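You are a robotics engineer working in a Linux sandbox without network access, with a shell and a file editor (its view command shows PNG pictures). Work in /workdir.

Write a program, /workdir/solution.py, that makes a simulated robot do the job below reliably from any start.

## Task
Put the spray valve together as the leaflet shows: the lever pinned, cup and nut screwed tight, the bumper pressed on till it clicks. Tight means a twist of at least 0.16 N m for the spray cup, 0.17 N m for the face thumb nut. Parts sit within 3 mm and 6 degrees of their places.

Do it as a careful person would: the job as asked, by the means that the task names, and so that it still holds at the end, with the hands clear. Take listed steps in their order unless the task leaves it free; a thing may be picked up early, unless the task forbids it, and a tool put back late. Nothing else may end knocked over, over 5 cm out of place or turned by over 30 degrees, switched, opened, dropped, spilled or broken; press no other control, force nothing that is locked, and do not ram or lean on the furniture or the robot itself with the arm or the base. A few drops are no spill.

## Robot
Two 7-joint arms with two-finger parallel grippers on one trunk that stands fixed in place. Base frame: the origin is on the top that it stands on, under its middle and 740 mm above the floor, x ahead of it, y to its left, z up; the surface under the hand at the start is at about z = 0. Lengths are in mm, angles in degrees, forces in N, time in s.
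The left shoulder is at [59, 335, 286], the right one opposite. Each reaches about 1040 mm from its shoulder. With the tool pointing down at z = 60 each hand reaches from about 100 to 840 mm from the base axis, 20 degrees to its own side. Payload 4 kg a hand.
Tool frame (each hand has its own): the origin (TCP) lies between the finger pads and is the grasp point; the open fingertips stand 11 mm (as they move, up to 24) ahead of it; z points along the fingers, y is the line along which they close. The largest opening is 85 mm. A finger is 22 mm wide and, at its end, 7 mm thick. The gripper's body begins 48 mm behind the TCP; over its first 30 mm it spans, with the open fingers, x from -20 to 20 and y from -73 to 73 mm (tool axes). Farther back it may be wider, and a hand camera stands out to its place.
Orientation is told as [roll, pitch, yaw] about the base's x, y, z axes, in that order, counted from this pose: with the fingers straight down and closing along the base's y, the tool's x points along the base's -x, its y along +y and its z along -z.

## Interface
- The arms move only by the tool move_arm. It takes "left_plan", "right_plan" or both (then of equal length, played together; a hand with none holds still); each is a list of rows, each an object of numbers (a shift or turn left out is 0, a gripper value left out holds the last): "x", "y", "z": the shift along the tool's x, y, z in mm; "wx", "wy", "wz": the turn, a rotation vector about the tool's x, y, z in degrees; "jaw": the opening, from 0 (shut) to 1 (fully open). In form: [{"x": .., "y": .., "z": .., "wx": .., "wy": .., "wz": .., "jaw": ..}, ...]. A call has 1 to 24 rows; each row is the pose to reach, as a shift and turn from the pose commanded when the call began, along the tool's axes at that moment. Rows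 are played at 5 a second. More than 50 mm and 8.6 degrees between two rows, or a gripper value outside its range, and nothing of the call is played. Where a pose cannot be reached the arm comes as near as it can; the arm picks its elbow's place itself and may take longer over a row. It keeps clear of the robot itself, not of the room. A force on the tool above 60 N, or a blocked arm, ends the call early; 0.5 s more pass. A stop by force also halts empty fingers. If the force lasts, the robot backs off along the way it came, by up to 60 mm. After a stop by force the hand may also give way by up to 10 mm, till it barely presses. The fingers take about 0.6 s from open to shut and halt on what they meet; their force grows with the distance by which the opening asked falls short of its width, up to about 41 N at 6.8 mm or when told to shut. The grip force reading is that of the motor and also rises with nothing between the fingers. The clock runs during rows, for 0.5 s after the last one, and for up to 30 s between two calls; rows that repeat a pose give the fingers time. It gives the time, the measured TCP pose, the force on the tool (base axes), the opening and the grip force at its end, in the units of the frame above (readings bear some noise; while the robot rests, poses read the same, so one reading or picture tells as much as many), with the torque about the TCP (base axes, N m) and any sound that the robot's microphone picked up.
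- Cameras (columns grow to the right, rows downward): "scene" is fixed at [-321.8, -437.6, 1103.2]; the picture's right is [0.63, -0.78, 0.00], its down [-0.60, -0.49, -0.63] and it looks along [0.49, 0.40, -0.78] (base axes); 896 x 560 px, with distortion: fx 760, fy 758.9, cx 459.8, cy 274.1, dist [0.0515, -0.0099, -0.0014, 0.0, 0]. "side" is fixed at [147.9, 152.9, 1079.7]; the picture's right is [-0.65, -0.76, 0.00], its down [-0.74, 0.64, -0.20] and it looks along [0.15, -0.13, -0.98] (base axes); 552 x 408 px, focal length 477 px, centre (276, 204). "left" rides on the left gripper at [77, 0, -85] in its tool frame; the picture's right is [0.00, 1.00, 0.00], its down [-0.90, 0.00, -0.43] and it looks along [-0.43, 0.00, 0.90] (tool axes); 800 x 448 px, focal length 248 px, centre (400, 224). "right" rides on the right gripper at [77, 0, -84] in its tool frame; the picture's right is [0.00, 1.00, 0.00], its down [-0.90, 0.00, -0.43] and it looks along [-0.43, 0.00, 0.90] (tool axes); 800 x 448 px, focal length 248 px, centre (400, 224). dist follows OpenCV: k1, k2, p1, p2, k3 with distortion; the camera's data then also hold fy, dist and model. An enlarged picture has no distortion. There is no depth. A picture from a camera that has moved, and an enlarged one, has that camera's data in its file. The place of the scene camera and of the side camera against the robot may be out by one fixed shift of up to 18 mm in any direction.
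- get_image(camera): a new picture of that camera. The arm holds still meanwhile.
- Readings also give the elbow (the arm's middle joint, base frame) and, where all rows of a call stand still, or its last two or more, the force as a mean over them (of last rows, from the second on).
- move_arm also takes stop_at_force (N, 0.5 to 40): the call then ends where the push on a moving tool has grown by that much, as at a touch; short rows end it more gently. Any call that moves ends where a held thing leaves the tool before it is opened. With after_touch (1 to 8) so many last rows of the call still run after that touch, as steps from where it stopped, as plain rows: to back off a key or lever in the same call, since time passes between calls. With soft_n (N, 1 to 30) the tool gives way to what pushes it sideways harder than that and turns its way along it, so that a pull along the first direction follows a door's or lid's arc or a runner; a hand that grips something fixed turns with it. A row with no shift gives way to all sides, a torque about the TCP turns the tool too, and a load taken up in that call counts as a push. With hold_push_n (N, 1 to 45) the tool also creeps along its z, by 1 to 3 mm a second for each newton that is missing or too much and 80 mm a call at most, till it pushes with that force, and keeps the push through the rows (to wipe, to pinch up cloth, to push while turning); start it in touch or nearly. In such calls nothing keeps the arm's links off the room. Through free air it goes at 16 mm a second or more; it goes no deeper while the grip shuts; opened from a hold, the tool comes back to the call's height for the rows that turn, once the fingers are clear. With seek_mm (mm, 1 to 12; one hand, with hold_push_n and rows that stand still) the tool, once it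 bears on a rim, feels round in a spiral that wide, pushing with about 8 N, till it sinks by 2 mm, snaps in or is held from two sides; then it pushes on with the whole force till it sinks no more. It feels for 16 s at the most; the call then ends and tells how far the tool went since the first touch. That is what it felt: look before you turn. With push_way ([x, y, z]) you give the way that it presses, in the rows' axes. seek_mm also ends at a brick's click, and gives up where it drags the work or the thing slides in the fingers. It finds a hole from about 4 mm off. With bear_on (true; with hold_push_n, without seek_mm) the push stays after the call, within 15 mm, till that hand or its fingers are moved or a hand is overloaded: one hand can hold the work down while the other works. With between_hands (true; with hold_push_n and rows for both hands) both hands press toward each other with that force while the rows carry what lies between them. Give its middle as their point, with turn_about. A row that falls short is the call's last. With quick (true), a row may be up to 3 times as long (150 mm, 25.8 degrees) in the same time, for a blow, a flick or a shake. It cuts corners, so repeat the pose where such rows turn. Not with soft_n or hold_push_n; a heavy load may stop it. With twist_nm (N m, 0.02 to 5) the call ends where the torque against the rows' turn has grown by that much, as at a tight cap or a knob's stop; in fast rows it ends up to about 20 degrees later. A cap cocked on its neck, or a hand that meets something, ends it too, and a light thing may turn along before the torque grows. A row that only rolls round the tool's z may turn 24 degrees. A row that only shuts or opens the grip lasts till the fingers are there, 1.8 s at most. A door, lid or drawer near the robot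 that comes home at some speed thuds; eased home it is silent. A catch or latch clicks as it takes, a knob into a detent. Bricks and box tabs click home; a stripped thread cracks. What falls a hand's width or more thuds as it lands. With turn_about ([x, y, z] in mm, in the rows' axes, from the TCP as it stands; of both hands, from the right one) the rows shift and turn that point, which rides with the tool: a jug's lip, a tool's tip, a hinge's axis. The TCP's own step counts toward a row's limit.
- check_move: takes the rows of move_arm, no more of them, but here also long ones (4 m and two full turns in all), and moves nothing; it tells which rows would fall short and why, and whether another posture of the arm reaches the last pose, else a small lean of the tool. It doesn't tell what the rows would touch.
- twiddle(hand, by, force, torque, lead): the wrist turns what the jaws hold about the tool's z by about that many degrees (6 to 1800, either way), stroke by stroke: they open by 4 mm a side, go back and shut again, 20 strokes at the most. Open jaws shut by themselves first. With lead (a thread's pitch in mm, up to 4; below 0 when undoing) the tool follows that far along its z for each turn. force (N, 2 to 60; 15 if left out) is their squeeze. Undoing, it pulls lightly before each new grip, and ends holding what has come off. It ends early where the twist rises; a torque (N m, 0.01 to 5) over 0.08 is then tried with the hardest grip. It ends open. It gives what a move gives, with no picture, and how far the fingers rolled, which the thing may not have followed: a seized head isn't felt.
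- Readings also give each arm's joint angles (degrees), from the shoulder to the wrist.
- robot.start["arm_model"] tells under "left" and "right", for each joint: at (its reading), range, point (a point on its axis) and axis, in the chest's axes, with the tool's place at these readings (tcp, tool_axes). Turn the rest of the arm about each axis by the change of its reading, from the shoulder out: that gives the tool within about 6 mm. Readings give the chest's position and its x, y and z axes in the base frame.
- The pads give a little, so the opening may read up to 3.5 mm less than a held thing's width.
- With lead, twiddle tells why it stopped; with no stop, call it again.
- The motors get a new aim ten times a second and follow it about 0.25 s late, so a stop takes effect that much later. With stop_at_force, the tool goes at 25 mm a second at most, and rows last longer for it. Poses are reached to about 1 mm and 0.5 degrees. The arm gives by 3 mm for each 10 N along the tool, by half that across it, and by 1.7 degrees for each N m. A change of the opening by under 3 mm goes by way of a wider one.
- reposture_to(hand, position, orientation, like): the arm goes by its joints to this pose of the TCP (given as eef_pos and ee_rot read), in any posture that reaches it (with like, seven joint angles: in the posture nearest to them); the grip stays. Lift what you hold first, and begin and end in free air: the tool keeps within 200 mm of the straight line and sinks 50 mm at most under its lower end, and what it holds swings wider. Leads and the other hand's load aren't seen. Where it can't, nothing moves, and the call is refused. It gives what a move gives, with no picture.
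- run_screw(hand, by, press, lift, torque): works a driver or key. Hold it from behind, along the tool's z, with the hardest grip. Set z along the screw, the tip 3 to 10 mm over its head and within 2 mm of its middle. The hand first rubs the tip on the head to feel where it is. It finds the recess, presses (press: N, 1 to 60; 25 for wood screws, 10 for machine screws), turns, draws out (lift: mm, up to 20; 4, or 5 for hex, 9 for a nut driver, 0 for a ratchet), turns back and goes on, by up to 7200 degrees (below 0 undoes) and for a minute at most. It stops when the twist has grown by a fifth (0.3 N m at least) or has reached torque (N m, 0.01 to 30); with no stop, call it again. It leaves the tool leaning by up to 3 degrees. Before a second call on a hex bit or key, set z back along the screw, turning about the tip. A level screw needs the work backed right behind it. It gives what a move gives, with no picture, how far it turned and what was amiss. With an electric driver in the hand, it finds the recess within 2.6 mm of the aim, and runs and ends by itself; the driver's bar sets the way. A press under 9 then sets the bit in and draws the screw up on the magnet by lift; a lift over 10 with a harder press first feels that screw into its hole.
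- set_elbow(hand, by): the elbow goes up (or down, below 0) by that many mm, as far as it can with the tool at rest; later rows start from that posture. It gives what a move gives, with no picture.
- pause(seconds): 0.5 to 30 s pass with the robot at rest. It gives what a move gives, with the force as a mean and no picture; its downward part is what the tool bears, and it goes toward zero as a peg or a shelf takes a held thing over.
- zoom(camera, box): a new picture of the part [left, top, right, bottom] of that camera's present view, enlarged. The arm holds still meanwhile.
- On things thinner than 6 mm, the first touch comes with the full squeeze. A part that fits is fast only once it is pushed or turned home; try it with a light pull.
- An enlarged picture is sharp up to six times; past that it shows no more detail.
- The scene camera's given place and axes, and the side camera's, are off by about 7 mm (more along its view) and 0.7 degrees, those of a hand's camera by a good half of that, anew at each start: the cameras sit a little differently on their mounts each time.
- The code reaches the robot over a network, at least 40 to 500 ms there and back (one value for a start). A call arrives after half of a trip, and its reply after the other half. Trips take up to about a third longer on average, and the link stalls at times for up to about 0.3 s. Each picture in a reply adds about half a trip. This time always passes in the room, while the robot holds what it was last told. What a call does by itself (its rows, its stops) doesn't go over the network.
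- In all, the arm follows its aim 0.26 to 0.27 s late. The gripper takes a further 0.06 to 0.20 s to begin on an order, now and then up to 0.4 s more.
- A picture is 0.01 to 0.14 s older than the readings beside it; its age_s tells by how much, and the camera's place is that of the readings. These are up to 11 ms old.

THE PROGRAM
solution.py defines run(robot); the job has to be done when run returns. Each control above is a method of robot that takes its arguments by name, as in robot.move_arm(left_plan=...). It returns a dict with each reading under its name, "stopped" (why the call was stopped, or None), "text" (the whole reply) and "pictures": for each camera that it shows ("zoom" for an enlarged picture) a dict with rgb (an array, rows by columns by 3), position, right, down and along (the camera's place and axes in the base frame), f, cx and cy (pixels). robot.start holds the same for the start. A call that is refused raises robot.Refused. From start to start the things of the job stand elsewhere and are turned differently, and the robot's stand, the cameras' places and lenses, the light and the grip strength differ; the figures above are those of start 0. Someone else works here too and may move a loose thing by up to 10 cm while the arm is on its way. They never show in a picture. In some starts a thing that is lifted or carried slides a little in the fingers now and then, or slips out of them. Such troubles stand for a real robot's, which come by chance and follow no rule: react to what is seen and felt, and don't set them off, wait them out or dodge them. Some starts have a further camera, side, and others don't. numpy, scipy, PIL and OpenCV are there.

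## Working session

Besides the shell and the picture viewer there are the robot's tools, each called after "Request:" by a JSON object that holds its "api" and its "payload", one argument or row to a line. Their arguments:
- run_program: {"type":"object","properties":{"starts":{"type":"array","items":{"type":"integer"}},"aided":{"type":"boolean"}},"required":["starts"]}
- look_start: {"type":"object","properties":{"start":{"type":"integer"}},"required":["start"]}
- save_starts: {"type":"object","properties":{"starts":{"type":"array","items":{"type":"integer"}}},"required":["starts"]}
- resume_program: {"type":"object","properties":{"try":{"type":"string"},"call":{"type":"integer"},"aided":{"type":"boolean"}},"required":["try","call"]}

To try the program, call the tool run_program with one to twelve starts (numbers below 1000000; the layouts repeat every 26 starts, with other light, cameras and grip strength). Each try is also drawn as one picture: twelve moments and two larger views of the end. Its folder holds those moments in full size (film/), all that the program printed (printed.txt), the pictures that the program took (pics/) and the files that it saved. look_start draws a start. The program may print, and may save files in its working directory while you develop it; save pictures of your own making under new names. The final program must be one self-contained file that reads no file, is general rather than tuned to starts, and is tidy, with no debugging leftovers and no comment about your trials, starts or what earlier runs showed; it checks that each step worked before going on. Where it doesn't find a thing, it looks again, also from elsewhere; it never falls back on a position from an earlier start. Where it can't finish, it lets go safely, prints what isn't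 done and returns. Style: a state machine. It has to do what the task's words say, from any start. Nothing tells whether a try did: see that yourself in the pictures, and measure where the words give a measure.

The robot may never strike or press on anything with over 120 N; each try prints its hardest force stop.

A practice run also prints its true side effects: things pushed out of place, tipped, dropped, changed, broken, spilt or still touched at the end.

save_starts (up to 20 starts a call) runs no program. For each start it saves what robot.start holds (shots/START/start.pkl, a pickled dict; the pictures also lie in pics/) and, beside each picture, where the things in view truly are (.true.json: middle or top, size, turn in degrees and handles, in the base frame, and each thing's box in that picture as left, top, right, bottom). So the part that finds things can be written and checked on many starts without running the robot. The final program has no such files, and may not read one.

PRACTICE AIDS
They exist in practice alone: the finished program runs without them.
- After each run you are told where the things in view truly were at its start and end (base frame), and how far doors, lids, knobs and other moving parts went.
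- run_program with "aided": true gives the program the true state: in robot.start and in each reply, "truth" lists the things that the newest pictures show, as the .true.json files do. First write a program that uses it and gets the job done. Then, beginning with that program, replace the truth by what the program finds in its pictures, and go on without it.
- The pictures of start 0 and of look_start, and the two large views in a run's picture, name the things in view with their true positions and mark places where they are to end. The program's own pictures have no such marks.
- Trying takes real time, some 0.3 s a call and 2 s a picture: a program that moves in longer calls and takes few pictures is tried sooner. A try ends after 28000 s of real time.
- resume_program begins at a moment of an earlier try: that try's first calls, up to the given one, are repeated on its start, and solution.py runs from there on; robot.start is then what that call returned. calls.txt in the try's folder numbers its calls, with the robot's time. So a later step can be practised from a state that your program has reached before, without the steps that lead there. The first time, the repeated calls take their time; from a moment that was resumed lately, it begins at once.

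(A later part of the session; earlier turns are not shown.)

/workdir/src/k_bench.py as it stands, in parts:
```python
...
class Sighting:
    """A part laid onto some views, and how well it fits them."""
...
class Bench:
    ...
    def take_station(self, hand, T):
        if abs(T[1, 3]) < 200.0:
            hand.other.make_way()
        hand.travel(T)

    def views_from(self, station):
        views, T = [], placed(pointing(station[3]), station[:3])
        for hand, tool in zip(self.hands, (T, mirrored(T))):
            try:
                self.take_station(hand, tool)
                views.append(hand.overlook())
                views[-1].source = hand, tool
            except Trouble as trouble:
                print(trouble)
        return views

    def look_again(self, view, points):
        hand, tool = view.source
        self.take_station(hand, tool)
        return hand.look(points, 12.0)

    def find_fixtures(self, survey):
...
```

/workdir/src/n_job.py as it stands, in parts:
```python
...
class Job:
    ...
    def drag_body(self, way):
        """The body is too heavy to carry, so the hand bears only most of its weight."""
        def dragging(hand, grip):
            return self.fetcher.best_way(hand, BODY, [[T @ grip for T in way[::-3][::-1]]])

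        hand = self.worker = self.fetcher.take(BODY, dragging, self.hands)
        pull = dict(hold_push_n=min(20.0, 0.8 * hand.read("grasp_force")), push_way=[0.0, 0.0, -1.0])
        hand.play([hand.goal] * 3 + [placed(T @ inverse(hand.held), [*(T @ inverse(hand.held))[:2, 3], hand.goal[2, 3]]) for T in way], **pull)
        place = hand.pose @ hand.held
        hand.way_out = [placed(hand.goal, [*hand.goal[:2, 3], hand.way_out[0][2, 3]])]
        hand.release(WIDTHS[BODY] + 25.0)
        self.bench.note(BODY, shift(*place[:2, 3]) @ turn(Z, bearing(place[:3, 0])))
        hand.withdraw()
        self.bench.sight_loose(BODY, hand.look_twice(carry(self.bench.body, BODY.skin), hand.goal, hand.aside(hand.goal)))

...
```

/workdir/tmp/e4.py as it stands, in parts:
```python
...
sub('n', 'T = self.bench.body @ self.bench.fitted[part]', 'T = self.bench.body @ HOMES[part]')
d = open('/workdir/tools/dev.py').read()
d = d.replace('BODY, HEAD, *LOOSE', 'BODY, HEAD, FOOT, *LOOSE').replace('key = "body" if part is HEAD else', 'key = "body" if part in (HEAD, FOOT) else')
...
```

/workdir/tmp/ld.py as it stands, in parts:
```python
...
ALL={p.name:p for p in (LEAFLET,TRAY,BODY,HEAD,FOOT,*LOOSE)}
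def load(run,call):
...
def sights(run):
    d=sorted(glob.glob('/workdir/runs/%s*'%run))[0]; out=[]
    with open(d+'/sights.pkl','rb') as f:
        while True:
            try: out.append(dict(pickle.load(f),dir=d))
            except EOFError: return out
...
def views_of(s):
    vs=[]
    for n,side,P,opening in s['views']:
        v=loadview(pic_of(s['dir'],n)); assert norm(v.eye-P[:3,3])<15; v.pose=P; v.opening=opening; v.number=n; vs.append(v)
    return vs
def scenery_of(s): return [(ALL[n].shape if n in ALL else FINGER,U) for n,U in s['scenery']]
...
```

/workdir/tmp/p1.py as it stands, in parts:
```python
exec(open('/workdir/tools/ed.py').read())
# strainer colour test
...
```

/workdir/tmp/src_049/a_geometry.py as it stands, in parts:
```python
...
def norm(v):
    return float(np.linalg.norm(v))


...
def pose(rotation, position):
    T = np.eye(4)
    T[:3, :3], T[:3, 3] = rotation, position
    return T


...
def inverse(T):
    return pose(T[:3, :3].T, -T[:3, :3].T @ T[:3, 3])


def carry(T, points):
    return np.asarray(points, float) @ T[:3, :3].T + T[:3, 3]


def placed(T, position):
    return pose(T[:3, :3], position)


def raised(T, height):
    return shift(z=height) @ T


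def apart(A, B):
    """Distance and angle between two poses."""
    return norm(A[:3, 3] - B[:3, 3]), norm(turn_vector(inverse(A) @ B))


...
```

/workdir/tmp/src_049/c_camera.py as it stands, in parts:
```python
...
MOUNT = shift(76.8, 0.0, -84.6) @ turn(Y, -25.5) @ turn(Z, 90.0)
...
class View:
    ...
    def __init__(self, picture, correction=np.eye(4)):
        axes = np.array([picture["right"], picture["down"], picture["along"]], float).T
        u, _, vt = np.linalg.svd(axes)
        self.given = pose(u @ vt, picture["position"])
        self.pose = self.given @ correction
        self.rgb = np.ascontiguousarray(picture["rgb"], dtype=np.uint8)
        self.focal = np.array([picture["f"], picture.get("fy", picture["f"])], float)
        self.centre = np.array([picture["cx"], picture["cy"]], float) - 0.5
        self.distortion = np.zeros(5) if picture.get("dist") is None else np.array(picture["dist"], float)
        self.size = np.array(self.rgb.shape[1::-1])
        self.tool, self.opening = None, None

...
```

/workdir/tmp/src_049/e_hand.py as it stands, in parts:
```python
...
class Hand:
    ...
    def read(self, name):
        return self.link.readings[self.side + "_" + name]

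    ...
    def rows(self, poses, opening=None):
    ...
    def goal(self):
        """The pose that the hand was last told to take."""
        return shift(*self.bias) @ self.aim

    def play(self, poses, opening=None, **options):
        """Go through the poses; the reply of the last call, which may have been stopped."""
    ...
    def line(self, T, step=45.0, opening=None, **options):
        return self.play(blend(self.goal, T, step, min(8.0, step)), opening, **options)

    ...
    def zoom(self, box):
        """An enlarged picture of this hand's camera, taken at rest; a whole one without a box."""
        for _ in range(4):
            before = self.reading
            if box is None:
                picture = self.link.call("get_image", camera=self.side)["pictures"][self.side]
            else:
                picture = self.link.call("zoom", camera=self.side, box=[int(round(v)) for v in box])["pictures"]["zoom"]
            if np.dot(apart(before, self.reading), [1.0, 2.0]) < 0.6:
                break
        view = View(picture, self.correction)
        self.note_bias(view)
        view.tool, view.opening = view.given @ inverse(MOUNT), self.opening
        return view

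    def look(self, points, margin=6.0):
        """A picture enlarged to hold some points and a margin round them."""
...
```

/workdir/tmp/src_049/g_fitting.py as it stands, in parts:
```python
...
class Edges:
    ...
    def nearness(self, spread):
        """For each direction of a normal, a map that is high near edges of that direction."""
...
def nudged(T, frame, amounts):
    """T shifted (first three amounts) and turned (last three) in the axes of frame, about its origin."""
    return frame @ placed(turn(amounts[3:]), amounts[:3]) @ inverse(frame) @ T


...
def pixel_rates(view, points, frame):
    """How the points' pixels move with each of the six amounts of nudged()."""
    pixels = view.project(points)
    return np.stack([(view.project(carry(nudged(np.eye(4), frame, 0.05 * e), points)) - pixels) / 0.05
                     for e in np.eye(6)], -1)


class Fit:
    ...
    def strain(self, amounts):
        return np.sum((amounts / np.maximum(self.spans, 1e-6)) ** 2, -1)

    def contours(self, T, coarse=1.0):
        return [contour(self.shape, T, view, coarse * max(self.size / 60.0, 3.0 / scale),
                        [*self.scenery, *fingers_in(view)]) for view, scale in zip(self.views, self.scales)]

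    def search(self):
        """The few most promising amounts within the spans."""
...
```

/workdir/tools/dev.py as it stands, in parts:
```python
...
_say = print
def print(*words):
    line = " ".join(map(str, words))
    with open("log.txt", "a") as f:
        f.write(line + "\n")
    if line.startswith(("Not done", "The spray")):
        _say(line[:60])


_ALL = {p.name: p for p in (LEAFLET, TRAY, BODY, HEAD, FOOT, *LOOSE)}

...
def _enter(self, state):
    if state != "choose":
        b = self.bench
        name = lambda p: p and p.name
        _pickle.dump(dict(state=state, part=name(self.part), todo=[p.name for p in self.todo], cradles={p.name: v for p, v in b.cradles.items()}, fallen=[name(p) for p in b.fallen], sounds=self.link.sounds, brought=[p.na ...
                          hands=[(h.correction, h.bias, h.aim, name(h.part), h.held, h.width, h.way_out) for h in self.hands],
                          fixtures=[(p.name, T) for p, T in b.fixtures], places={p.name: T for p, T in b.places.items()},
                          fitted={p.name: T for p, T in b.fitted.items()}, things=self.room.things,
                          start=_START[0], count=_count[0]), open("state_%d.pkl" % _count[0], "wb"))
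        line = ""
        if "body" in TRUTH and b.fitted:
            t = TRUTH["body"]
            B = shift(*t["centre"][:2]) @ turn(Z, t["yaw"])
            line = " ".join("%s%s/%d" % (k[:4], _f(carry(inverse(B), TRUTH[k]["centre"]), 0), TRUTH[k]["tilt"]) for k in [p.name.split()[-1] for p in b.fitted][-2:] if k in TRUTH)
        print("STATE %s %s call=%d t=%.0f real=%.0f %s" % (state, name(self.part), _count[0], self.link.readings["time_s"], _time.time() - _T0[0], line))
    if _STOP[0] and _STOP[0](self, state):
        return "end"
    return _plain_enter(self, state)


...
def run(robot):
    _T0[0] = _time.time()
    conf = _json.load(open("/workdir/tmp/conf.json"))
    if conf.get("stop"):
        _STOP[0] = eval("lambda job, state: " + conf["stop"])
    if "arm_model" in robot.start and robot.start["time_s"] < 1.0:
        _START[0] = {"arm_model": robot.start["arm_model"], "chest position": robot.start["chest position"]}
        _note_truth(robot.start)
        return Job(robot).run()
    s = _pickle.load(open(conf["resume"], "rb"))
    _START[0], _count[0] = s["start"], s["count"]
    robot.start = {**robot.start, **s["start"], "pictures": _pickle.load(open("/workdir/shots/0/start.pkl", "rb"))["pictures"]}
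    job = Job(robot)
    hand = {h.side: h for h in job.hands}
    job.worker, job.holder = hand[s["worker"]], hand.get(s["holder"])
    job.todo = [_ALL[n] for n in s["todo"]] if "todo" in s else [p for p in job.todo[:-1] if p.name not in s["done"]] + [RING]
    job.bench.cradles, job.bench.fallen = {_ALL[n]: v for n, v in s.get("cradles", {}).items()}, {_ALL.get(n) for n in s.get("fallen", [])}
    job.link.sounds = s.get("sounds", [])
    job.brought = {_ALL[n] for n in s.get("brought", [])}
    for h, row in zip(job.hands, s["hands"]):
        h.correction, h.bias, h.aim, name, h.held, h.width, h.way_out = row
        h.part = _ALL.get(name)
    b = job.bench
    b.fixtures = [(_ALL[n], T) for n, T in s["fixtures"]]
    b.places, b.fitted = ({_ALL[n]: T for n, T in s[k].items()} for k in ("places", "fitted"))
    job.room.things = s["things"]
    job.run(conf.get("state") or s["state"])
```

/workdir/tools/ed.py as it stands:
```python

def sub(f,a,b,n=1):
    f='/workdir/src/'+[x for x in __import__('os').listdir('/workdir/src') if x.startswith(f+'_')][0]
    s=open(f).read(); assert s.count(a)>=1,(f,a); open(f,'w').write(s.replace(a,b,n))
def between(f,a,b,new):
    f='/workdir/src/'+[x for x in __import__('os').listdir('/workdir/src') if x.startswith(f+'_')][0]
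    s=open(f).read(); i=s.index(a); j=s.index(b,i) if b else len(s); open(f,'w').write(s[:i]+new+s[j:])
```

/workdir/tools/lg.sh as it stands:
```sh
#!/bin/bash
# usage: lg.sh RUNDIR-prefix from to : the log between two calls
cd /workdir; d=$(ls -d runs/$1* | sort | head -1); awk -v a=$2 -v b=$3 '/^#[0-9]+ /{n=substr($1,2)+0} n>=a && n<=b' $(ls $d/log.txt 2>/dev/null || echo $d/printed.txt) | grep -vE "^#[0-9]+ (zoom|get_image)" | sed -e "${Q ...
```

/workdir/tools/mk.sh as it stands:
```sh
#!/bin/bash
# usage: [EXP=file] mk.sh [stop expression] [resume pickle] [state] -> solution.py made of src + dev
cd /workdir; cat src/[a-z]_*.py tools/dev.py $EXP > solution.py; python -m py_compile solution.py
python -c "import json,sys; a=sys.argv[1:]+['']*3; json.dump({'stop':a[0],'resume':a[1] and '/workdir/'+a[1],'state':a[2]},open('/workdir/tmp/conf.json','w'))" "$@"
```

```bash
cd /workdir; cat > tmp/p2.py <<'E'
exec(open('/workdir/tools/ed.py').read())
sub('c','self.tool, self.opening = None, None','self.hand, self.tool, self.opening = None, None, None')
sub('e','view.tool, view.opening = view.given @ inverse(MOUNT), self.opening','view.hand, view.tool, view.opening = self, view.given @ inverse(MOUNT), self.opening')
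sub('k','''                views[-1].source = hand, tool
''','')
sub('k','''        hand, tool = view.source
        self.take_station(hand, tool)
        return hand.look(points, 12.0)
''','''        self.take_station(view.hand, view.tool)
        return view.hand.look(points, 12.0)
''')
sub('n','''        hand.play([hand.goal] * 3 + [placed(T @ inverse(hand.held), [*(T @ inverse(hand.held))[:2, 3], hand.goal[2, 3]]) for T in way], **pull)
''','''        tools = [T @ inverse(hand.held) for T in way]
        hand.play([hand.goal] * 3 + [raised(T, (hand.goal - T)[2, 3]) for T in tools], **pull)
''')
E
python tmp/p2.py; grep -n "spread\|shares" src/g_fitting.py; python tools/lint.py; ls runs/049_start7/state_*; tools/mk.sh "state=='insert_cartridge'" runs/049_start7/state_93.pkl; cat tmp/conf.json
```

```text
32:    def nearness(self, spread):
41:        size = 2 * int(round(spread / 2)) + 1
46:            maps.append(cv2.GaussianBlur(grown, (0, 0), 0.3 * spread + 0.3))
85:        self.support, self.amounts, self.shares = max(tries, key=lambda t: t[0] - 0.02 * self.strain(t[1]))
107:        spread = 1.5
108:        while np.prod(2 * np.floor(1.1 * sizes / spread) + 1) > 5000:
109:            spread *= 1.15
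110:        axes = [spread / size * np.arange(-n, n + 1) for size, n in zip(sizes + 1e-9, np.floor(1.1 * sizes / spread))]
115:            maps = edges.nearness(spread * g)
120:        self.spread = spread
125:        amounts, spread = amounts.copy(), getattr(self, "spread", 1.5)
126:        for stage, slack in enumerate(np.geomspace(max(spread, 1.5), 0.8, 4)):
152:        shares = [held[owners == k].sum() / max(weights[owners == k].sum(), 1e-6) for k in range(len(self.views))]
153:        return float(held.sum() / weights.sum()), amounts, np.array(shares)
undefined set()
unused defs []
unused names [] unused attrs {'shares', 'spread'} unused imports set()
unknown attrs set()
unused local edges {'eye'}
unused local edges {'eye'}
long lines []
runs/049_start7/state_0.pkl
runs/049_start7/state_115.pkl
runs/049_start7/state_138.pkl
runs/049_start7/state_14.pkl
runs/049_start7/state_162.pkl
runs/049_start7/state_185.pkl
runs/049_start7/state_2.pkl
runs/049_start7/state_207.pkl
runs/049_start7/state_231.pkl
runs/049_start7/state_242.pkl
runs/049_start7/state_243.pkl
runs/049_start7/state_255.pkl
runs/049_start7/state_277.pkl
runs/049_start7/state_60.pkl
runs/049_start7/state_93.pkl
{"stop": "state=='insert_cartridge'", "resume": "/workdir/runs/049_start7/state_93.pkl", "state": ""}
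```

```bash
cd /workdir; sed -n 48,183p src/g_fitting.py
```

```text
def nudged(T, frame, amounts):
    """T shifted (first three amounts) and turned (last three) in the axes of frame, about its origin."""
    return frame @ placed(turn(amounts[3:]), amounts[:3]) @ inverse(frame) @ T


def scale_at(view, point):
    """Pixels for each mm at a point."""
    return view.focal[0] / max((point - view.eye) @ view.pose[:3, 2], 20.0)


def normals_of(view, points, directions):
    pixels = view.project(points)
    along = view.project(points + 0.05 * directions) - pixels
    return pixels, unit(along)[:, ::-1] * [1, -1]


def pixel_rates(view, points, frame):
    """How the points' pixels move with each of the six amounts of nudged()."""
    pixels = view.project(points)
    return np.stack([(view.project(carry(nudged(np.eye(4), frame, 0.05 * e), points)) - pixels) / 0.05
                     for e in np.eye(6)], -1)


class Fit:
    """A shape laid onto some views. spans: how far it may be off, in the six amounts of nudged()."""

    def __init__(self, shape, T, views, spans, frame=None, scenery=(), grain=0.25):
        self.shape, self.views, self.scenery = shape, views, scenery
        self.start, self.frame = T, T if frame is None else frame
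        self.spans, self.amounts = np.array(spans, float), np.zeros(6)
        self.size = max(np.ptp(piece.outline, axis=0).max() for piece in shape)
        self.scales = [scale_at(view, self.frame[:3, 3]) for view in views]
        self.grains = [max(grain * scale, 1.0) for scale in self.scales]
        self.edges = [Edges(view.rgb, np.clip(0.4 * g, 0.8, 2.5)) for view, g in zip(views, self.grains)]
        tries = [self.refine(amounts) for amounts in self.search()]
        self.support, self.amounts, self.shares = max(tries, key=lambda t: t[0] - 0.02 * self.strain(t[1]))
        self.pose = nudged(T, self.frame, self.amounts)

    def strain(self, amounts):
        return np.sum((amounts / np.maximum(self.spans, 1e-6)) ** 2, -1)

    def contours(self, T, coarse=1.0):
        return [contour(self.shape, T, view, coarse * max(self.size / 60.0, 3.0 / scale),
                        [*self.scenery, *fingers_in(view)]) for view, scale in zip(self.views, self.scales)]

    def search(self):
        """The few most promising amounts within the spans."""
        looks = []
        for view, (points, directions, weights, _) in zip(self.views, self.contours(self.start, 1.6)):
            points = carry(self.start, points)
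            pixels, normals = normals_of(view, points, directions @ self.start[:3, :3].T)
            bins = np.round(np.arctan2(normals[:, 1], normals[:, 0]) / np.pi * Edges.BINS).astype(int) % Edges.BINS
            looks.append((pixels, pixel_rates(view, points, self.frame), bins, weights))
        rates = np.vstack([look[1].reshape(-1, 6) / g for look, g in zip(looks, self.grains)])
        if len(rates) < 16:
            return [self.amounts]
        _, sizes, modes = np.linalg.svd(rates * self.spans / np.sqrt(len(rates) / 2), full_matrices=False)
        spread = 1.5
        while np.prod(2 * np.floor(1.1 * sizes / spread) + 1) > 5000:
            spread *= 1.15
        axes = [spread / size * np.arange(-n, n + 1) for size, n in zip(sizes + 1e-9, np.floor(1.1 * sizes / spread))]
        grid = np.stack(np.meshgrid(*axes, indexing="ij"), -1)
        amounts = grid.reshape(-1, 6) @ modes * self.spans
        scores, total = np.zeros(len(amounts)), sum(look[3].sum() for look in looks)
        for view, edges, g, (pixels, rates, bins, weights) in zip(self.views, self.edges, self.grains, looks):
            maps = edges.nearness(spread * g)
            places = np.clip(pixels + np.tensordot(amounts, rates, (1, 2)) + 0.5, 0, view.size - 1).astype(int)
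            scores += maps[bins, places[..., 1], places[..., 0]] @ weights / total
        scores = (scores - 0.02 * self.strain(amounts)).reshape(grid.shape[:-1])
        peaks = np.flatnonzero(scores == ndimage.maximum_filter(scores, 3, mode="nearest"))
        self.spread = spread
        return amounts[peaks[np.argsort(-scores.ravel()[peaks])[:3]]]

    def refine(self, amounts):
        """Pull the contour onto the nearest edges; gives the support, the amounts and each view's support."""
        amounts, spread = amounts.copy(), getattr(self, "spread", 1.5)
        for stage, slack in enumerate(np.geomspace(max(spread, 1.5), 0.8, 4)):
            T = nudged(self.start, self.frame, amounts)
            if stage in (0, 2):
                contours = self.contours(T)
            rates, offsets, merits, weights, owners = [], [], [], [], []
            for index, (view, edges, g) in enumerate(zip(self.views, self.edges, self.grains)):
                points, directions, weight, _ = contours[index]
                points = carry(T, points)
                pixels, normals = normals_of(view, points, directions @ T[:3, :3].T)
                offset, merit = edges.across(pixels, normals, int(3 * slack * max(self.grains)) + 1)
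                rates.append(np.einsum("nk,nkj->nj", normals, pixel_rates(view, points, self.frame)) / g)
                offsets.append(offset / g), merits.append(merit), weights.append(weight)
                owners.append(np.full(len(points), index))
            rates, offsets, merits, weights, owners = map(np.concatenate, (rates, offsets, merits, weights, owners))
            if len(rates) < 8:
                return 0.0, amounts, np.zeros(len(self.views))
            step, each = np.zeros(6), np.arange(len(rates))
            for _ in range(5):
                pulls = merits * np.exp(-0.5 * ((offsets - (rates @ step)[:, None]) / slack) ** 2)
                best = pulls.argmax(1)
                pull = pulls[each, best] * weights * (40.0 / weights.sum() / slack ** 2)
                stiffness = 1.0 / np.maximum(self.spans, 1e-6) ** 2
                step = np.linalg.solve(rates.T @ (rates * pull[:, None]) + np.diag(stiffness),
                                       rates.T @ (pull * offsets[each, best]) - stiffness * amounts)
            amounts += step
        held = pulls[each, best] * weights
        shares = [held[owners == k].sum() / max(weights[owners == k].sum(), 1e-6) for k in range(len(self.views))]
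        return float(held.sum() / weights.sum()), amounts, np.array(shares)


def fingers(tool, opening):
    """A hand's fingers, as scenery."""
    return [(FINGER, tool @ turn(Z, side) @ shift(0.0, opening / 2, tip_reach(opening))) for side in (0.0, 180.0)]


def fingers_in(view):
    return [] if view.opening is None else fingers(view.tool, view.opening)


FINGER = [Prism([(-0.3, 0.5), (9, 0.5), (9, -5), (14, -9), (16, -30), (36, -50), (36, -75), (-0.3, -75)], -11.8, 11.8, ALONG_X)]

GRIPPER_EDGES = np.array([
    [11.0, -49.2, -1.7, 11.0, -49.21, -25.62], [10.83, -44.19, 5.36, 10.85, -44.22, -25.6],
    [9.23, -50.43, 10.12, 9.45, -44.44, 9.76], [-11.0, -42.65, 6.01, -11.0, -42.65, -25.57],
    [-11.97, -45.77, -25.56, -12.07, -42.95, -25.45], [9.89, -14.81, -48.14, 9.91, -7.7, -48.14],
    [9.88, -7.02, -48.37, 9.96, -0.67, -50.12], [6.8, -56.2, -11.12, 6.64, -56.34, -22.52],
    [6.84, -48.5, -26.16, 6.61, -44.7, -25.97], [6.73, -54.3, 4.66, 6.41, -56.4, 0.46]])


def mount_error(view):
    """How a hand's camera sits on its mount, from a view of its own open gripper; with the fit's support."""
    gripper = [Wire([GRIPPER_EDGES, GRIPPER_EDGES * [1, -1, 1, 1, -1, 1]])]
    view.pose, view.opening, tool = view.given, None, view.given @ inverse(MOUNT)
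    frame = placed(view.given, tool[:3, 3])
    rough = max((Fit(gripper, nudged(tool, frame, np.array([0, 0, depth, 0, 0, 0.0])), [view], [6, 10, 3, 0.3, 0.3, 0.3],
                     frame, grain=0.5) for depth in range(-15, 16, 5)), key=lambda fit: fit.support)
    fine = Fit(gripper, rough.pose, [view], [1.5, 1.5, 3, 1, 1, 1], frame, grain=0.15)
    return inverse(view.given) @ tool @ inverse(fine.pose) @ view.given, fine.support
```

Request:
{"api": "resume_program", "payload": {
  "try": "049_start7",
  "call": 93,
  "aided": true
}}

```text
start 7: the program ran to its end; ended at 487 s after 61 calls; force stops 0; side effects: none; picture: runs/050_start7/film.png
truly, at the start (base frame, mm): spray valve body middle [163.0, -68.0, 90.0], turned -123.0 degrees; hold-open ring middle [349.0, 277.0, 15.0], turned -85.0 degrees; valve cartridge middle [238.0, 150.0, 19.0], turned 5.0 degrees; squeeze lever middle [308.0, -279.0, 20.0], turned -90.0 degrees; pivot pin middle [236.0, 258.0, 18.0], turned -85.0 degrees; mesh strainer middle [257.0, 202.0, 11.0], turned 147.0 degrees; flow restrictor middle [379.0, 216.0, 9.0], turned 71.0 degrees; face gasket middle [330.0, -390.0, 15.0], turned -90.0 degrees; spray face middle [426.0, -172.0, 6.0], turned 100.0 degrees; spray cup middle [483.0, -407.0, 27.0], turned -53.0 degrees; face thumb nut middle [251.0, -448.0, 12.0], turned -176.0 degrees; rubber bumper middle [436.0, -54.0, 11.0], turned 16.0 degrees; grey parts tray middle [340.0, -335.0, 7.0], turned -90.0 degrees; spray valve leaflet middle [625.0, -40.0, 133.0], turned -90.0 degrees
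truly, at the end (base frame, mm): spray valve body middle [299.0, 1.0, 90.0], turned 0.0 degrees; hold-open ring middle [298.0, 1.0, 22.0], turned -55.0 degrees; valve cartridge middle [238.0, 150.0, 19.0], turned 5.0 degrees; squeeze lever middle [308.0, -279.0, 20.0], turned -90.0 degrees; pivot pin middle [236.0, 258.0, 18.0], turned -85.0 degrees; mesh strainer middle [257.0, 202.0, 11.0], turned 147.0 degrees; flow restrictor middle [379.0, 216.0, 9.0], turned 71.0 degrees; face gasket middle [330.0, -390.0, 15.0], turned -90.0 degrees; spray face middle [426.0, -172.0, 6.0], turned 100.0 degrees; spray cup middle [483.0, -407.0, 27.0], turned -53.0 degrees; face thumb nut middle [251.0, -448.0, 12.0], turned -176.0 degrees; rubber bumper middle [436.0, -54.0, 11.0], turned 16.0 degrees; grey parts tray middle [324.0, 215.0, 9.0], turned -85.0 degrees; spray valve leaflet middle [625.0, -40.0, 133.0], turned -90.0 degrees; grey parts tray middle [340.0, -335.0, 7.0], turned -90.0 degrees
Not done: hold-open ring, valve cartridge, pivot pin, squeez
```

```bash
cd /workdir; W=200 tools/lg.sh 050_start7 0 400 | head -120
```

```text
STATE centre_ring hold-open ring call=93 t=272 real=0 
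#94 rp r  p=[301.3,1.6,315.2] r=[0,0,9] F=[-0.3,-0.1,0.3] w=11.9 t=276
#95 rp r  p=[300.7,1.6,274.3] r=[0,0,9] F=[0.6,-0.4,0] w=11.9 t=277
  SEE ring [96] sp=[20,20,0,0,0,0] sup=0.51 merit=0.51 moved=[-0.7,2.2,0]/[0,0,0] err=[1.2,0.8,-0.5] tilt=0
  SEE body [96] sp=[4,4,0,0,0,2] sup=0.67 merit=0.67 moved=[-1.3,0.5,0]/[0,0,0] err=[1.6,1.2,0] tilt=0 dyaw=0.3
#97 rp r  p=[300.8,1.5,274.1] r=[0,0,-141] F=[0.9,-0.2,0.1] w=11.9 t=287
  SEE ring [98] sp=[20,20,0,0,0,0] sup=0.84 merit=0.84 moved=[-1.2,1.6,0]/[0,0,0] err=[0.7,0.2,-0.5] tilt=0
  SEE body [98] sp=[4,4,0,0,0,2] sup=0.75 merit=0.71 moved=[-1.4,-1.4,0]/[0,0,0] err=[1.5,-0.7,0] tilt=0 dyaw=0.3
NOTE ring [-0.64 -1.69 -0.  ] [-0.15 -2.91 -0.  ]
  PLAN hold-open ring left cost=164 cam=-110 open=14 tcp=[344.8,7.2,40.4]
#99 rp r  p=[358.1,-490.7,375.6] r=[0,0,-180] F=[0.3,0.8,-0.2] w=11.9 t=295
#100 rp l  p=[365.8,67.8,101.5] r=[0,65,71] F=[0.1,-0.3,0] w=54.9 t=300
#101 mv l1  p=[365.7,67.9,101.4] r=[0,65,70] F=[0.5,-0.8,0] w=14.8 t=302
#103 rp l  p=[380.6,110.5,123.5] r=[0,65,70] F=[-0.8,0,-0.2] w=14.8 t=304
#104 rp l  p=[344.6,7.3,66.1] r=[0,65,70] F=[-0.2,-0.2,-0.1] w=14.8 t=308
  SEE ring [102, 105] sp=[6,6,4,0,0,0] sup=0.67 merit=0.67 moved=[-2.2,-1.0,0.1]/[0,0,0] err=[0.1,0,-0.4] tilt=0
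  SEE ring [102, 105] sp=[2,2,0,0,0,0] sup=0.62 merit=0.62 moved=[-0.2,-0.3,0]/[0,0,0] err=[-0.1,-0.3,-1.0] tilt=0
  PLAN hold-open ring left cost=210 cam=-110 open=14 tcp=[269.1,32.2,39.9]
In centre_ring: the left hand finds no way to its goal
STATE recover hold-open ring call=105 t=308 real=54 
#106 rp l  p=[359.4,489.8,375.8] r=[0,0,180] F=[-0.3,0.2,-0.3] w=14.8 t=326
STATE survey hold-open ring call=106 t=326 real=67 
#107 rp l  p=[300.0,229.8,469.9] r=[0,0,0] F=[0,0.3,-0.4] w=14.8 t=333
#113 rp r  p=[298.4,-230.1,469.9] r=[0,0,0] F=[-0.2,-0.1,0.2] w=11.9 t=343
  FIND hold-open ring 0.35 [299,6,21] truth ([300.0, 3.0, 22.0], 0)
STATE stand_body valve body call=121 t=343 real=133 ring[1,2,22]/0
STATE centre_ring hold-open ring call=121 t=343 real=140 ring[1,2,22]/0
#122 rp l  p=[359.5,490.1,375.7] r=[0,0,180] F=[-0.1,-0.6,0.8] w=14.8 t=385
#123 rp r  p=[301.3,1.5,274.2] r=[0,0,0] F=[0.2,0.2,-0.3] w=11.9 t=388
  SEE ring [124] sp=[20,20,0,0,0,0] sup=0.47 merit=0.47 moved=[-0.7,2.2,0]/[0,0,0] err=[1.2,0.9,-0.5] tilt=0
  SEE body [124] sp=[4,4,0,0,0,2] sup=0.67 merit=0.67 moved=[-1.3,0.5,0]/[0,0,-0.1] err=[1.6,1.2,0] tilt=0 dyaw=0.2
#125 rp r  p=[301.6,1.1,274.3] r=[0,0,-150] F=[-0.8,-0.8,-0.8] w=11.9 t=398
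  SEE ring [126] sp=[20,20,0,0,0,0] sup=0.85 merit=0.85 moved=[-1.5,1.5,0]/[0,0,0] err=[0.5,0.2,-0.5] tilt=0
  SEE body [126] sp=[4,4,0,0,0,2] sup=0.73 merit=0.71 moved=[-1.6,-1.4,0]/[0,0,-0.1] err=[1.3,-0.7,0] tilt=0 dyaw=0.2
NOTE ring [-0.6  -1.66 -0.  ] [-0.13 -2.9  -0.  ]
  PLAN hold-open ring left cost=165 cam=-110 open=14 tcp=[344.7,7.2,40.4]
#127 rp r  p=[359.1,-491.0,375.9] r=[0,0,180] F=[-0.5,0.1,0.2] w=11.9 t=407
#128 rp l  p=[366.2,67.8,101.1] r=[0,65,71] F=[-0.1,-0.1,-0.1] w=14.8 t=414
#130 rp l  p=[344.4,7.3,66.4] r=[0,65,71] F=[0,0.1,-0.8] w=14.8 t=417
  SEE ring [129, 131] sp=[6,6,4,0,0,0] sup=0.68 merit=0.68 moved=[-2.1,-1.0,0]/[0,0,0] err=[0.2,-0.1,-0.5] tilt=0
  SEE ring [129, 131] sp=[6,6,4,10,10,0] sup=0.54 merit=0.54 moved=[0.2,0.1,-1.5]/[0.5,0.7,0] err=[0.4,0.1,-2.0] tilt=0
  SEE ring [129, 131] sp=[6,6,4,10,10,0] sup=0.61 merit=0.61 moved=[-2.0,-1.0,-1.0]/[1.2,1.8,0] err=[0.3,0,-1.5] tilt=0
  SEE ring [129, 131] sp=[2,2,0,0,0,0] sup=0.65 merit=0.65 moved=[-0.2,-0.2,0]/[0,0,0] err=[0,-0.3,-1.0] tilt=0
  PLAN hold-open ring left cost=231 cam=-100 open=14 tcp=[264.5,26.3,39.9]
#132 rp l  p=[389.5,360.4,376.3] r=[0,0,180] F=[0.5,1.1,0.2] w=14.8 t=436
#133 rp l  p=[280.6,124.8,112.7] r=[0,65,80] F=[-0.3,0.1,0.4] w=14.8 t=445
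#134 rp l  p=[271.3,70.9,86.9] r=[0,65,80] F=[0,0.1,0.2] w=14.8 t=447
#135 rp l  p=[263.4,26.6,66.3] r=[0,65,80] F=[-0.5,-0.6,0.8] w=14.8 t=449
#136 mv l4 sf4.0 p=[263.5,26.6,47.1] r=[0,65,80] F=[-1.3,0.4,-0.5] w=14.8 t=451
#137 mv l7 sf3.0 p=[263.4,26.2,39.2] r=[0,66,80] F=[0.1,0,1.8] w=14.8 t=454 STOP: row 7 force
  SEE ring [138] sp=[2,2,0,0,0,0] sup=0.44 merit=0.44 moved=[0.2,0.2,0]/[0,0,0] err=[0.1,0,-1.0] tilt=0
#139 mv l1  p=[263.8,26.2,39.7] r=[0,65,80] F=[0.2,-0.3,-0.3] w=5.5 t=456
#140 mv l1  p=[263.6,25.4,40.5] r=[0,65,80] F=[0,0.1,-0.4] w=5.5 t=457
  SEE ring [141] sp=[8,8,0,0,0,0] sup=0.52 merit=0.52 moved=[1.7,2.7,0]/[0,0,0] err=[0.9,-1.2,-0.4] tilt=1
  SEE body [141] sp=[4,4,0,0,0,2] sup=0.60 merit=0.60 moved=[-2.4,-0.5,0]/[0,0,0] err=[0.5,0.2,0] tilt=0 dyaw=0.3
NOTE held [-1.48 -3.66 -0.  ]
#142 mv l2 sf4.0 p=[262.0,23.1,40.2] r=[0,65,80] F=[0.7,-0.5,-0.3] w=5.5 t=460
  SEE ring [143] sp=[8,8,0,0,0,0] sup=0.48 merit=0.48 moved=[0,-0.1,0]/[0,0,0] err=[0.8,-1.2,-0.7] tilt=1
  SEE body [143] sp=[4,4,0,0,0,2] sup=0.62 merit=0.62 moved=[-2.5,-0.5,0]/[0,0,-0.1] err=[0.4,0.2,0] tilt=0 dyaw=0.3
NOTE held [-0.33 -1.6  -0.  ]
#144 mv l1 sf4.0 p=[262.1,22.2,41.0] r=[0,65,80] F=[0.9,-0.6,-0.4] w=5.5 t=462
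  SEE ring [145] sp=[8,8,0,0,0,0] sup=0.50 merit=0.50 moved=[-0.2,0.4,0]/[0,0,0] err=[1.4,-0.9,-0.8] tilt=1
  SEE body [145] sp=[4,4,0,0,0,2] sup=0.63 merit=0.63 moved=[-2.4,-0.6,0]/[0,0,0] err=[0.5,0.1,0] tilt=0 dyaw=0.3
NOTE held [ 0.09 -1.03 -0.  ]
#146 mv l1 sf4.0 p=[261.9,20.8,40.8] r=[0,65,80] F=[-0.7,-0.4,0.2] w=5.2 t=464
#147 mv l2  p=[261.9,20.9,40.7] r=[0,65,80] F=[0.2,0.4,0.6] w=11.9 t=466
#148 mv l2 sf8.0 p=[265.5,44.5,51.0] r=[0,65,80] F=[0.2,-0.9,-0.4] w=11.9 t=468
#149 mv l3 sf8.0 p=[274.3,82.2,71.5] r=[0,65,80] F=[-0.9,0.3,0.4] w=11.9 t=471
In centre_ring: the ring lay 2.3 mm off
STATE centre_ring hold-open ring call=149 t=471 real=259 ring[-1,0,22]/0
#150 rp l  p=[290.5,180.2,118.0] r=[-1,65,80] F=[-0.7,0.2,0.3] w=11.9 t=474
#151 rp l  p=[301.7,1.8,274.0] r=[0,0,-130] F=[-0.5,0.3,-0.2] w=11.9 t=478
  SEE ring [152] sp=[20,20,0,0,0,0] sup=0.78 merit=0.78 moved=[-3.9,-0.5,0]/[0,0,0] err=[0.1,0.2,-0.5] tilt=0
  SEE body [152] sp=[4,4,0,0,0,2] sup=0.78 merit=0.78 moved=[-2.4,-1.7,0]/[0,0,0] err=[0.5,-1.0,0] tilt=0 dyaw=0.3
#153 rp l  p=[301.9,2.0,274.7] r=[0,0,80] F=[0.3,0.1,0] w=11.9 t=486
  SEE ring [154] sp=[20,20,0,0,0,0] sup=0.70 merit=0.70 moved=[-3.5,-0.1,0]/[0,0,0] err=[0.4,0.6,-0.5] tilt=0
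  SEE body [154] sp=[4,4,0,0,0,2] sup=0.71 merit=0.71 moved=[-2.3,0.2,0]/[0,0,0] err=[0.6,0.9,0] tilt=0 dyaw=0.3
NOTE ring [ 1.48 -1.23 -0.  ] [ 1.22  0.31 -0.  ]
STATE insert_cartridge valve cartridge call=154 t=486 real=277 ring[-1,0,22]/0
Not done: hold-open ring, valve cartridge, pivot pin, squeeze lever, mesh strainer, flow restrictor, spray cup, face gasket, spray face, face thumb nut, rubber bumper
```

```bash
cd /workdir; for d in runs/036_* runs/045_* runs/049_* runs/050_*; do f=$(ls $d/log.txt 2>/dev/null || echo $d/printed.txt); echo "$d $(stat -c '%y' $f | cut -c12-19) $(grep -o 'real=[0-9]*' $f | tail -1) calls=$(wc -l < $d/calls.txt) pics=$(ls $d/pics/*.png | wc -l) cpu=$(grep -E '^  (SEE|PLAN)' $f | grep -o '([0-9.]*s)' | tr -d '(s)' | paste -sd+ | bc)"; done; df -h /workdir | tail -1
```

```text
runs/036_start0 19:50:14  calls=22 pics=23 cpu=
runs/036_start1 19:49:54  calls=22 pics=23 cpu=
runs/036_start10 19:50:13  calls=22 pics=23 cpu=
runs/036_start11 19:49:59  calls=22 pics=23 cpu=
runs/036_start2 19:49:29  calls=22 pics=23 cpu=
runs/036_start3 19:49:26  calls=22 pics=23 cpu=
runs/036_start4 19:50:17  calls=22 pics=23 cpu=
runs/036_start5 19:49:55  calls=22 pics=23 cpu=
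runs/036_start6 19:50:16  calls=22 pics=23 cpu=
runs/036_start7 19:49:34  calls=22 pics=23 cpu=
runs/036_start8 19:49:31  calls=22 pics=23 cpu=
runs/036_start9 19:49:56  calls=22 pics=23 cpu=
runs/045_start0 23:56:24 real=1653 calls=480 pics=145 cpu=
runs/045_start3 23:57:32 real=1721 calls=515 pics=180 cpu=
runs/045_start6 00:09:47 real=2457 calls=727 pics=322 cpu=
runs/045_start9 00:06:38 real=2270 calls=790 pics=483 cpu=
runs/049_start1 02:10:52 real=3852 calls=693 pics=223 cpu=
runs/049_start12 01:52:24 real=2791 calls=554 pics=141 cpu=
runs/049_start2 02:02:18 real=3384 calls=705 pics=286 cpu=
runs/049_start7 01:26:12 real=1215 calls=278 pics=87 cpu=
runs/050_start7 02:30:35 real=277 calls=154 pics=27 cpu=
/dev/vda        252G  3.8G   78G   5% /bash: bc: command not found
bash: bc: command not found
bash: bc: command not found
bash: bc: command not found
bash: bc: command not found
bash: bc: command not found
bash: bc: command not found
bash: bc: command not found
bash: bc: command not found
bash: bc: command not found
bash: bc: command not found
bash: bc: command not found
bash: bc: command not found
bash: bc: command not found
bash: bc: command not found
bash: bc: command not found
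bash: bc: command not found
bash: bc: command not found
bash: bc: command not found
bash: bc: command not found
bash: bc: command not found
```

```bash
cd /workdir; cat > tools/tm.py <<'E'
import re,sys,glob
for d in sorted(glob.glob('/workdir/runs/%03d_*'%int(sys.argv[1]))):
    L=open(d+'/log.txt').read().splitlines()
    calls=sum(float(m[1]) for l in L if l.startswith('#') for m in [re.search(r't=\d+ \((\d+)s\)',l)] if m)
    cpu=sum(float(m[1]) for l in L if l.startswith('  ') for m in [re.search(r'\(([\d.]+)s\)$',l)] if m)
    real=[int(m[1]) for l in L for m in [re.search(r'real=(\d+)',l)] if m][-1]
    t=[int(m[1]) for l in L for m in [re.search(r' t=(\d+)',l)] if m][-1]
    print(d[-12:],'real',real,'moves',calls,'see+plan cpu',round(cpu),'pics',sum(' zoom ' in l or 'get_image' in l for l in L),'robot t',t)
E
python tools/tm.py 45; python tools/tm.py 49; python tools/tm.py 50; head -c 600 runs/049_start12/calls.txt; ps aux | head -20
```

```text
s/045_start0 real 1653 moves 1128.0 see+plan cpu 201 pics 141 robot t 1328
s/045_start3 real 1721 moves 1154.0 see+plan cpu 189 pics 176 robot t 1416
s/045_start6 real 2457 moves 1490.0 see+plan cpu 251 pics 318 robot t 2128
s/045_start9 real 2270 moves 1118.0 see+plan cpu 109 pics 479 robot t 2001
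s/049_start1 real 3852 moves 2911.0 see+plan cpu 253 pics 219 robot t 2134
/049_start12 real 2791 moves 2186.0 see+plan cpu 221 pics 137 robot t 1568
s/049_start2 real 3384 moves 2352.0 see+plan cpu 222 pics 282 robot t 2000
s/049_start7 real 1215 moves 815.0 see+plan cpu 96 pics 83 robot t 805
s/050_start7 real 277 moves 154.0 see+plan cpu 24 pics 27 robot t 486
1 0.2 s zoom
2 2.9 s zoom
3 7.3 s reposture_to
4 7.4 s get_image
5 7.7 s zoom
6 8.0 s zoom
7 8.2 s zoom
8 8.5 s zoom
9 12.2 s reposture_to
10 12.3 s get_image
11 12.6 s zoom
12 12.8 s zoom
13 13.1 s zoom
14 13.4 s zoom
15 50.4 s reposture_to
16 54.4 s reposture_to
17 55.7 s move_arm
18 55.9 s zoom
19 57.2 s reposture_to
20 57.4 s zoom
21 63.9 s move_arm
22 65.8 s move_arm
23 66.0 s zoom
24 67.9 s move_arm
25 72.4 s move_arm
26 74.5 s move_arm
27 78.3 s move_arm
28 80.2 s reposture_to
29 80.4 s zoom
30 82.0 s reposture_to
31 82.2 s zoom
32 90.7 s reposture_to
33 90.9 s zoom
34 92.4 s reposture_USER       PID %CPU %MEM    VSZ   RSS TTY      STAT START   TIME COMMAND
root         1  0.5  0.3  69348 13948 ?        S<Ll Dec21   2:46 /process_api --firecracker-init --addr 0.0.0.0:2024 --max-ws-buffer-size 32768 --block-local-connections --log-vsock-port 5002 --control-vsock-port 5001 --listen-vsock-port 2024 --tcp-readiness-only --auth-required
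root         2  0.0  0.0      0     0 ?        S    Dec21   0:00 [kthreadd]
root         3  0.0  0.0      0     0 ?        S    Dec21   0:00 [pool_workqueue_release]
root         4  0.0  0.0      0     0 ?        I<   Dec21   0:00 [kworker/R-rcu_gp]
root         5  0.0  0.0      0     0 ?        I<   Dec21   0:00 [kworker/R-sync_wq]
root         6  0.0  0.0      0     0 ?        I<   Dec21   0:00 [kworker/R-kvfree_rcu_reclaim]
root         7  0.0  0.0      0     0 ?        I<   Dec21   0:00 [kworker/R-slub_flushwq]
root         8  0.0  0.0      0     0 ?        I<   Dec21   0:00 [kworker/R-netns]
root        10  0.0  0.0      0     0 ?        I<   Dec21   0:00 [kworker/0:0H-events_highpri]
root        13  0.0  0.0      0     0 ?        I<   Dec21   0:00 [kworker/R-mm_percpu_wq]
root        14  0.0  0.0      0     0 ?        S    Dec21   0:00 [ksoftirqd/0]
root        15  0.0  0.0      0     0 ?        I    Dec21   0:05 [rcu_preempt]
root        16  0.0  0.0      0     0 ?        S    Dec21   0:00 [rcu_exp_par_gp_kthread_worker/0]
root        17  0.0  0.0      0     0 ?        S    Dec21   0:00 [rcu_exp_gp_kthread_worker]
root        18  0.0  0.0      0     0 ?        S    Dec21   0:00 [migration/0]
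root        19  0.0  0.0      0     0 ?        I<   Dec21   0:00 [kworker/R-vmap_drain]
root        20  0.0  0.0      0     0 ?        I<   Dec21   0:00 [kworker/R-vmap_drain_helpers]
root        21  0.0  0.0      0     0 ?        S    Dec21   0:00 [cpuhp/0]
root        22  0.0  0.0      0     0 ?        S    Dec21   0:00 [cpuhp/1]
```

```bash
cd /workdir; cat > tmp/p3.py <<'E'
exec(open('/workdir/tools/ed.py').read())
sub('g','self.spans, self.amounts = np.array(spans, float), np.zeros(6)','self.spans, self.spread = np.array(spans, float), 1.5')
sub('g','''        self.support, self.amounts, self.shares = max(tries, key=lambda t: t[0] - 0.02 * self.strain(t[1]))
        self.pose = nudged(T, self.frame, self.amounts)''','''        self.support, amounts = max(tries, key=lambda t: t[0] - 0.02 * self.strain(t[1]))
        self.pose = nudged(T, self.frame, amounts)''')
sub('g','return [self.amounts]','return [np.zeros(6)]')
sub('g','''        spread = 1.5
        while np.prod(2 * np.floor(1.1 * sizes / spread) + 1) > 5000:
            spread *= 1.15
        axes = [spread / size * np.arange(-n, n + 1) for size, n in zip(sizes + 1e-9, np.floor(1.1 * sizes / spread))]
''','''        while np.prod(2 * np.floor(1.1 * sizes / self.spread) + 1) > 5000:
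            self.spread *= 1.15
        axes = [self.spread / size * np.arange(-n, n + 1) for size, n in zip(sizes + 1e-9, np.floor(1.1 * sizes / self.spread))]
''')
sub('g','edges.nearness(spread * g)','edges.nearness(self.spread * g)')
sub('g','''        self.spread = spread
''','')
sub('g','''gives the support, the amounts and each view's support."""
        amounts, spread = amounts.copy(), getattr(self, "spread", 1.5)
        for stage, slack in enumerate(np.geomspace(max(spread, 1.5), 0.8, 4)):''','''gives the support and the amounts."""
        for stage, slack in enumerate(np.geomspace(self.spread, 0.8, 4)):''')
sub('g','''            rates, offsets, merits, weights, owners = [], [], [], [], []
            for index, (view, edges, g) in enumerate(zip(self.views, self.edges, self.grains)):
                points, directions, weight, _ = contours[index]
''','''            rows = []
            for view, edges, g, (points, directions, weight, _) in zip(self.views, self.edges, self.grains, contours):
''')
sub('g','''                rates.append(np.einsum("nk,nkj->nj", normals, pixel_rates(view, points, self.frame)) / g)
                offsets.append(offset / g), merits.append(merit), weights.append(weight)
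                owners.append(np.full(len(points), index))
            rates, offsets, merits, weights, owners = map(np.concatenate, (rates, offsets, merits, weights, owners))
''','''                rows.append((np.einsum("nk,nkj->nj", normals, pixel_rates(view, points, self.frame)) / g, offset / g, merit, weight))
            rates, offsets, merits, weights = map(np.concatenate, zip(*rows))
''')
sub('g','return 0.0, amounts, np.zeros(len(self.views))','return 0.0, amounts')
sub('g','''            amounts += step
        held = pulls[each, best] * weights
        shares = [held[owners == k].sum() / max(weights[owners == k].sum(), 1e-6) for k in range(len(self.views))]
        return float(held.sum() / weights.sum()), amounts, np.array(shares)
''','''            amounts = amounts + step
        return float(np.average(pulls[each, best], weights=weights)), amounts
''')
s=open('/workdir/tools/dev.py').read()
s=s.replace('''    s = _pickle.load(open(conf["resume"], "rb"))
''','''    s = min((_pickle.load(open(f if f.startswith("/") else "/workdir/" + f, "rb")) for f in conf["resume"].split(",")),
            key=lambda s: sum(norm(h[2][:3, 3] - robot.start[side + "_eef_pos"]) for h, side in zip(s["hands"], ("left", "right"))))
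''')
s=s.replace('''real=%.0f %s" % (state,''','''real=%.0f %s" % (state,''').replace('''        _say(line[:60])
''','''        _say(line[:60])
        import resource
        print("MEM %d MB" % (resource.getrusage(0).ru_maxrss // 1024))
''')
open('/workdir/tools/dev.py','w').write(s)
E
python tmp/p3.py; python tools/lint.py; grep -n "_)\|, _ =" src/f_shapes.py src/g_fitting.py src/i_finding.py | head; tail -30 src/f_shapes.py; tools/mk.sh "state in ('insert_cartridge','stand_body')" runs/049_start7/state_60.pkl
cd tmp; cat > t2.py <<'E'
exec(open('ld.py').read())
for s in sights('049_start12')[20:26]:
    r=Sighting(ALL[s['part']],s['start'],views_of(s),s['spans'],s['frame'],scenery_of(s)); print(s['part'],round(s['merit'],3),round(r.merit,3),apart(r.pose,s['pose']))
E
python t2.py
```

```text
undefined set()
unused defs []
unused names [] unused attrs set() unused imports set()
unknown attrs set()
unused local edges {'eye'}
unused local edges {'eye'}
long lines []
src/f_shapes.py:52:        for (r, z, weight), (r2, z2, _) in zip(self.rows, np.roll(self.rows, -1, 0)):
src/g_fitting.py:98:        for view, (points, directions, weights, _) in zip(self.views, self.contours(self.start, 1.6)):
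src/g_fitting.py:128:            for view, edges, g, (points, directions, weight, _) in zip(self.views, self.edges, self.grains, contours):
src/i_finding.py:79:        points, paints, _ = surface(part, T, view.eye)
src/i_finding.py:117:        points, directions, weights, _ = contour(part.shape, T, above, part.radius / 25.0)
def painted(paint, piece):
    piece.paint = paint
    return piece


SIGHT_STEPS = np.cumsum(0.45 * 1.09 ** np.arange(44))


def hidden(points, eye, scenery):
    """Which points the eye cannot see; scenery: pairs of a shape and its pose."""
    reach = np.linalg.norm(eye - points, axis=1)[:, None, None]
    steps = points[:, None] + np.minimum(SIGHT_STEPS[:, None], reach - 15.0) * unit(eye - points)[:, None]
    covered = np.zeros(len(points), bool)
    for shape, T in scenery:
        for piece in shape:
            covered |= piece.holds(carry(piece.inverse @ inverse(T), steps)).any(1)
    return covered


def contour(shape, T, view, spacing, scenery=()):
    """The edges of a shape that a view should show: points and directions in the shape's frame, weights, edge numbers."""
    found = []
    for piece in shape:
        for strokes, weight in piece.edges(carry(piece.inverse @ inverse(T), view.eye), spacing):
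            found.append(np.hstack([carry(piece.pose, strokes[:, :3]), strokes[:, 3:] @ piece.pose[:3, :3].T,
                                    np.tile([weight, len(found)], (len(strokes), 1))]))
    found = np.vstack(found)
    found = found[(found[:, 6] > 0) & view.contains(view.project(carry(T, found[:, :3])), 4.0)]
    found = found[~hidden(carry(T, found[:, :3]), view.eye, [(shape, T), *scenery])]
    return found[:, :3], found[:, 3:6], found[:, 6], found[:, 7].astype(int)
valve head 0.582 0.582 (0.0, 0.0)
valve cartridge 0.398 0.398 (0.0, 0.0)
valve cartridge 0.389 0.389 (0.0, 0.0)
valve head 0.355 0.355 (0.0, 0.0)
valve cartridge 0.244 0.244 (0.0, 0.0)
valve head 0.539 0.539 (0.0, 0.0)
```

```bash
cd /workdir; cat > tmp/p4.py <<'E'
exec(open('/workdir/tools/ed.py').read())
sub('f',"points and directions in the shape's frame, weights, edge numbers.","points and directions in the shape's frame, and weights.")
sub('f','''            found.append(np.hstack([carry(piece.pose, strokes[:, :3]), strokes[:, 3:] @ piece.pose[:3, :3].T,
                                    np.tile([weight, len(found)], (len(strokes), 1))]))
''','''            points, directions = carry(piece.pose, strokes[:, :3]), strokes[:, 3:] @ piece.pose[:3, :3].T
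            found.append(np.column_stack([points, directions, np.full(len(strokes), weight)]))
''')
sub('f','found[:, 6], found[:, 7].astype(int)','found[:, 6]')
sub('g','(points, directions, weights, _)','(points, directions, weights)')
sub('g','(points, directions, weight, _)','(points, directions, weight)')
sub('i','points, directions, weights, _ = contour','points, directions, weights = contour')
E
python tmp/p4.py; grep -n "contour(" tools/*.py tmp/ld.py; sed -i 's/\(points, *[a-z]*, *[a-z]*\), *[a-z_]* *= *contour/\1 = contour/' tools/L.py; tools/mk.sh "state in ('insert_cartridge','stand_body')" runs/049_start7/state_60.pkl; cd tmp; python t2.py
```

```text
tools/L.py:16:    p=contour(shape,T,v,spacing or 7/scale_at(v,T[:3,3]),[*scenery,*fingers_in(v)])[0]
tools/L.py:35:                pts,d,w,idx=contour(sh,T,v,4/s,[*sc,*fingers_in(v)])
valve head 0.582 0.582 (0.0, 0.0)
valve cartridge 0.398 0.398 (0.0, 0.0)
valve cartridge 0.389 0.389 (0.0, 0.0)
valve head 0.355 0.355 (0.0, 0.0)
valve cartridge 0.244 0.244 (0.0, 0.0)
valve head 0.539 0.539 (0.0, 0.0)
```

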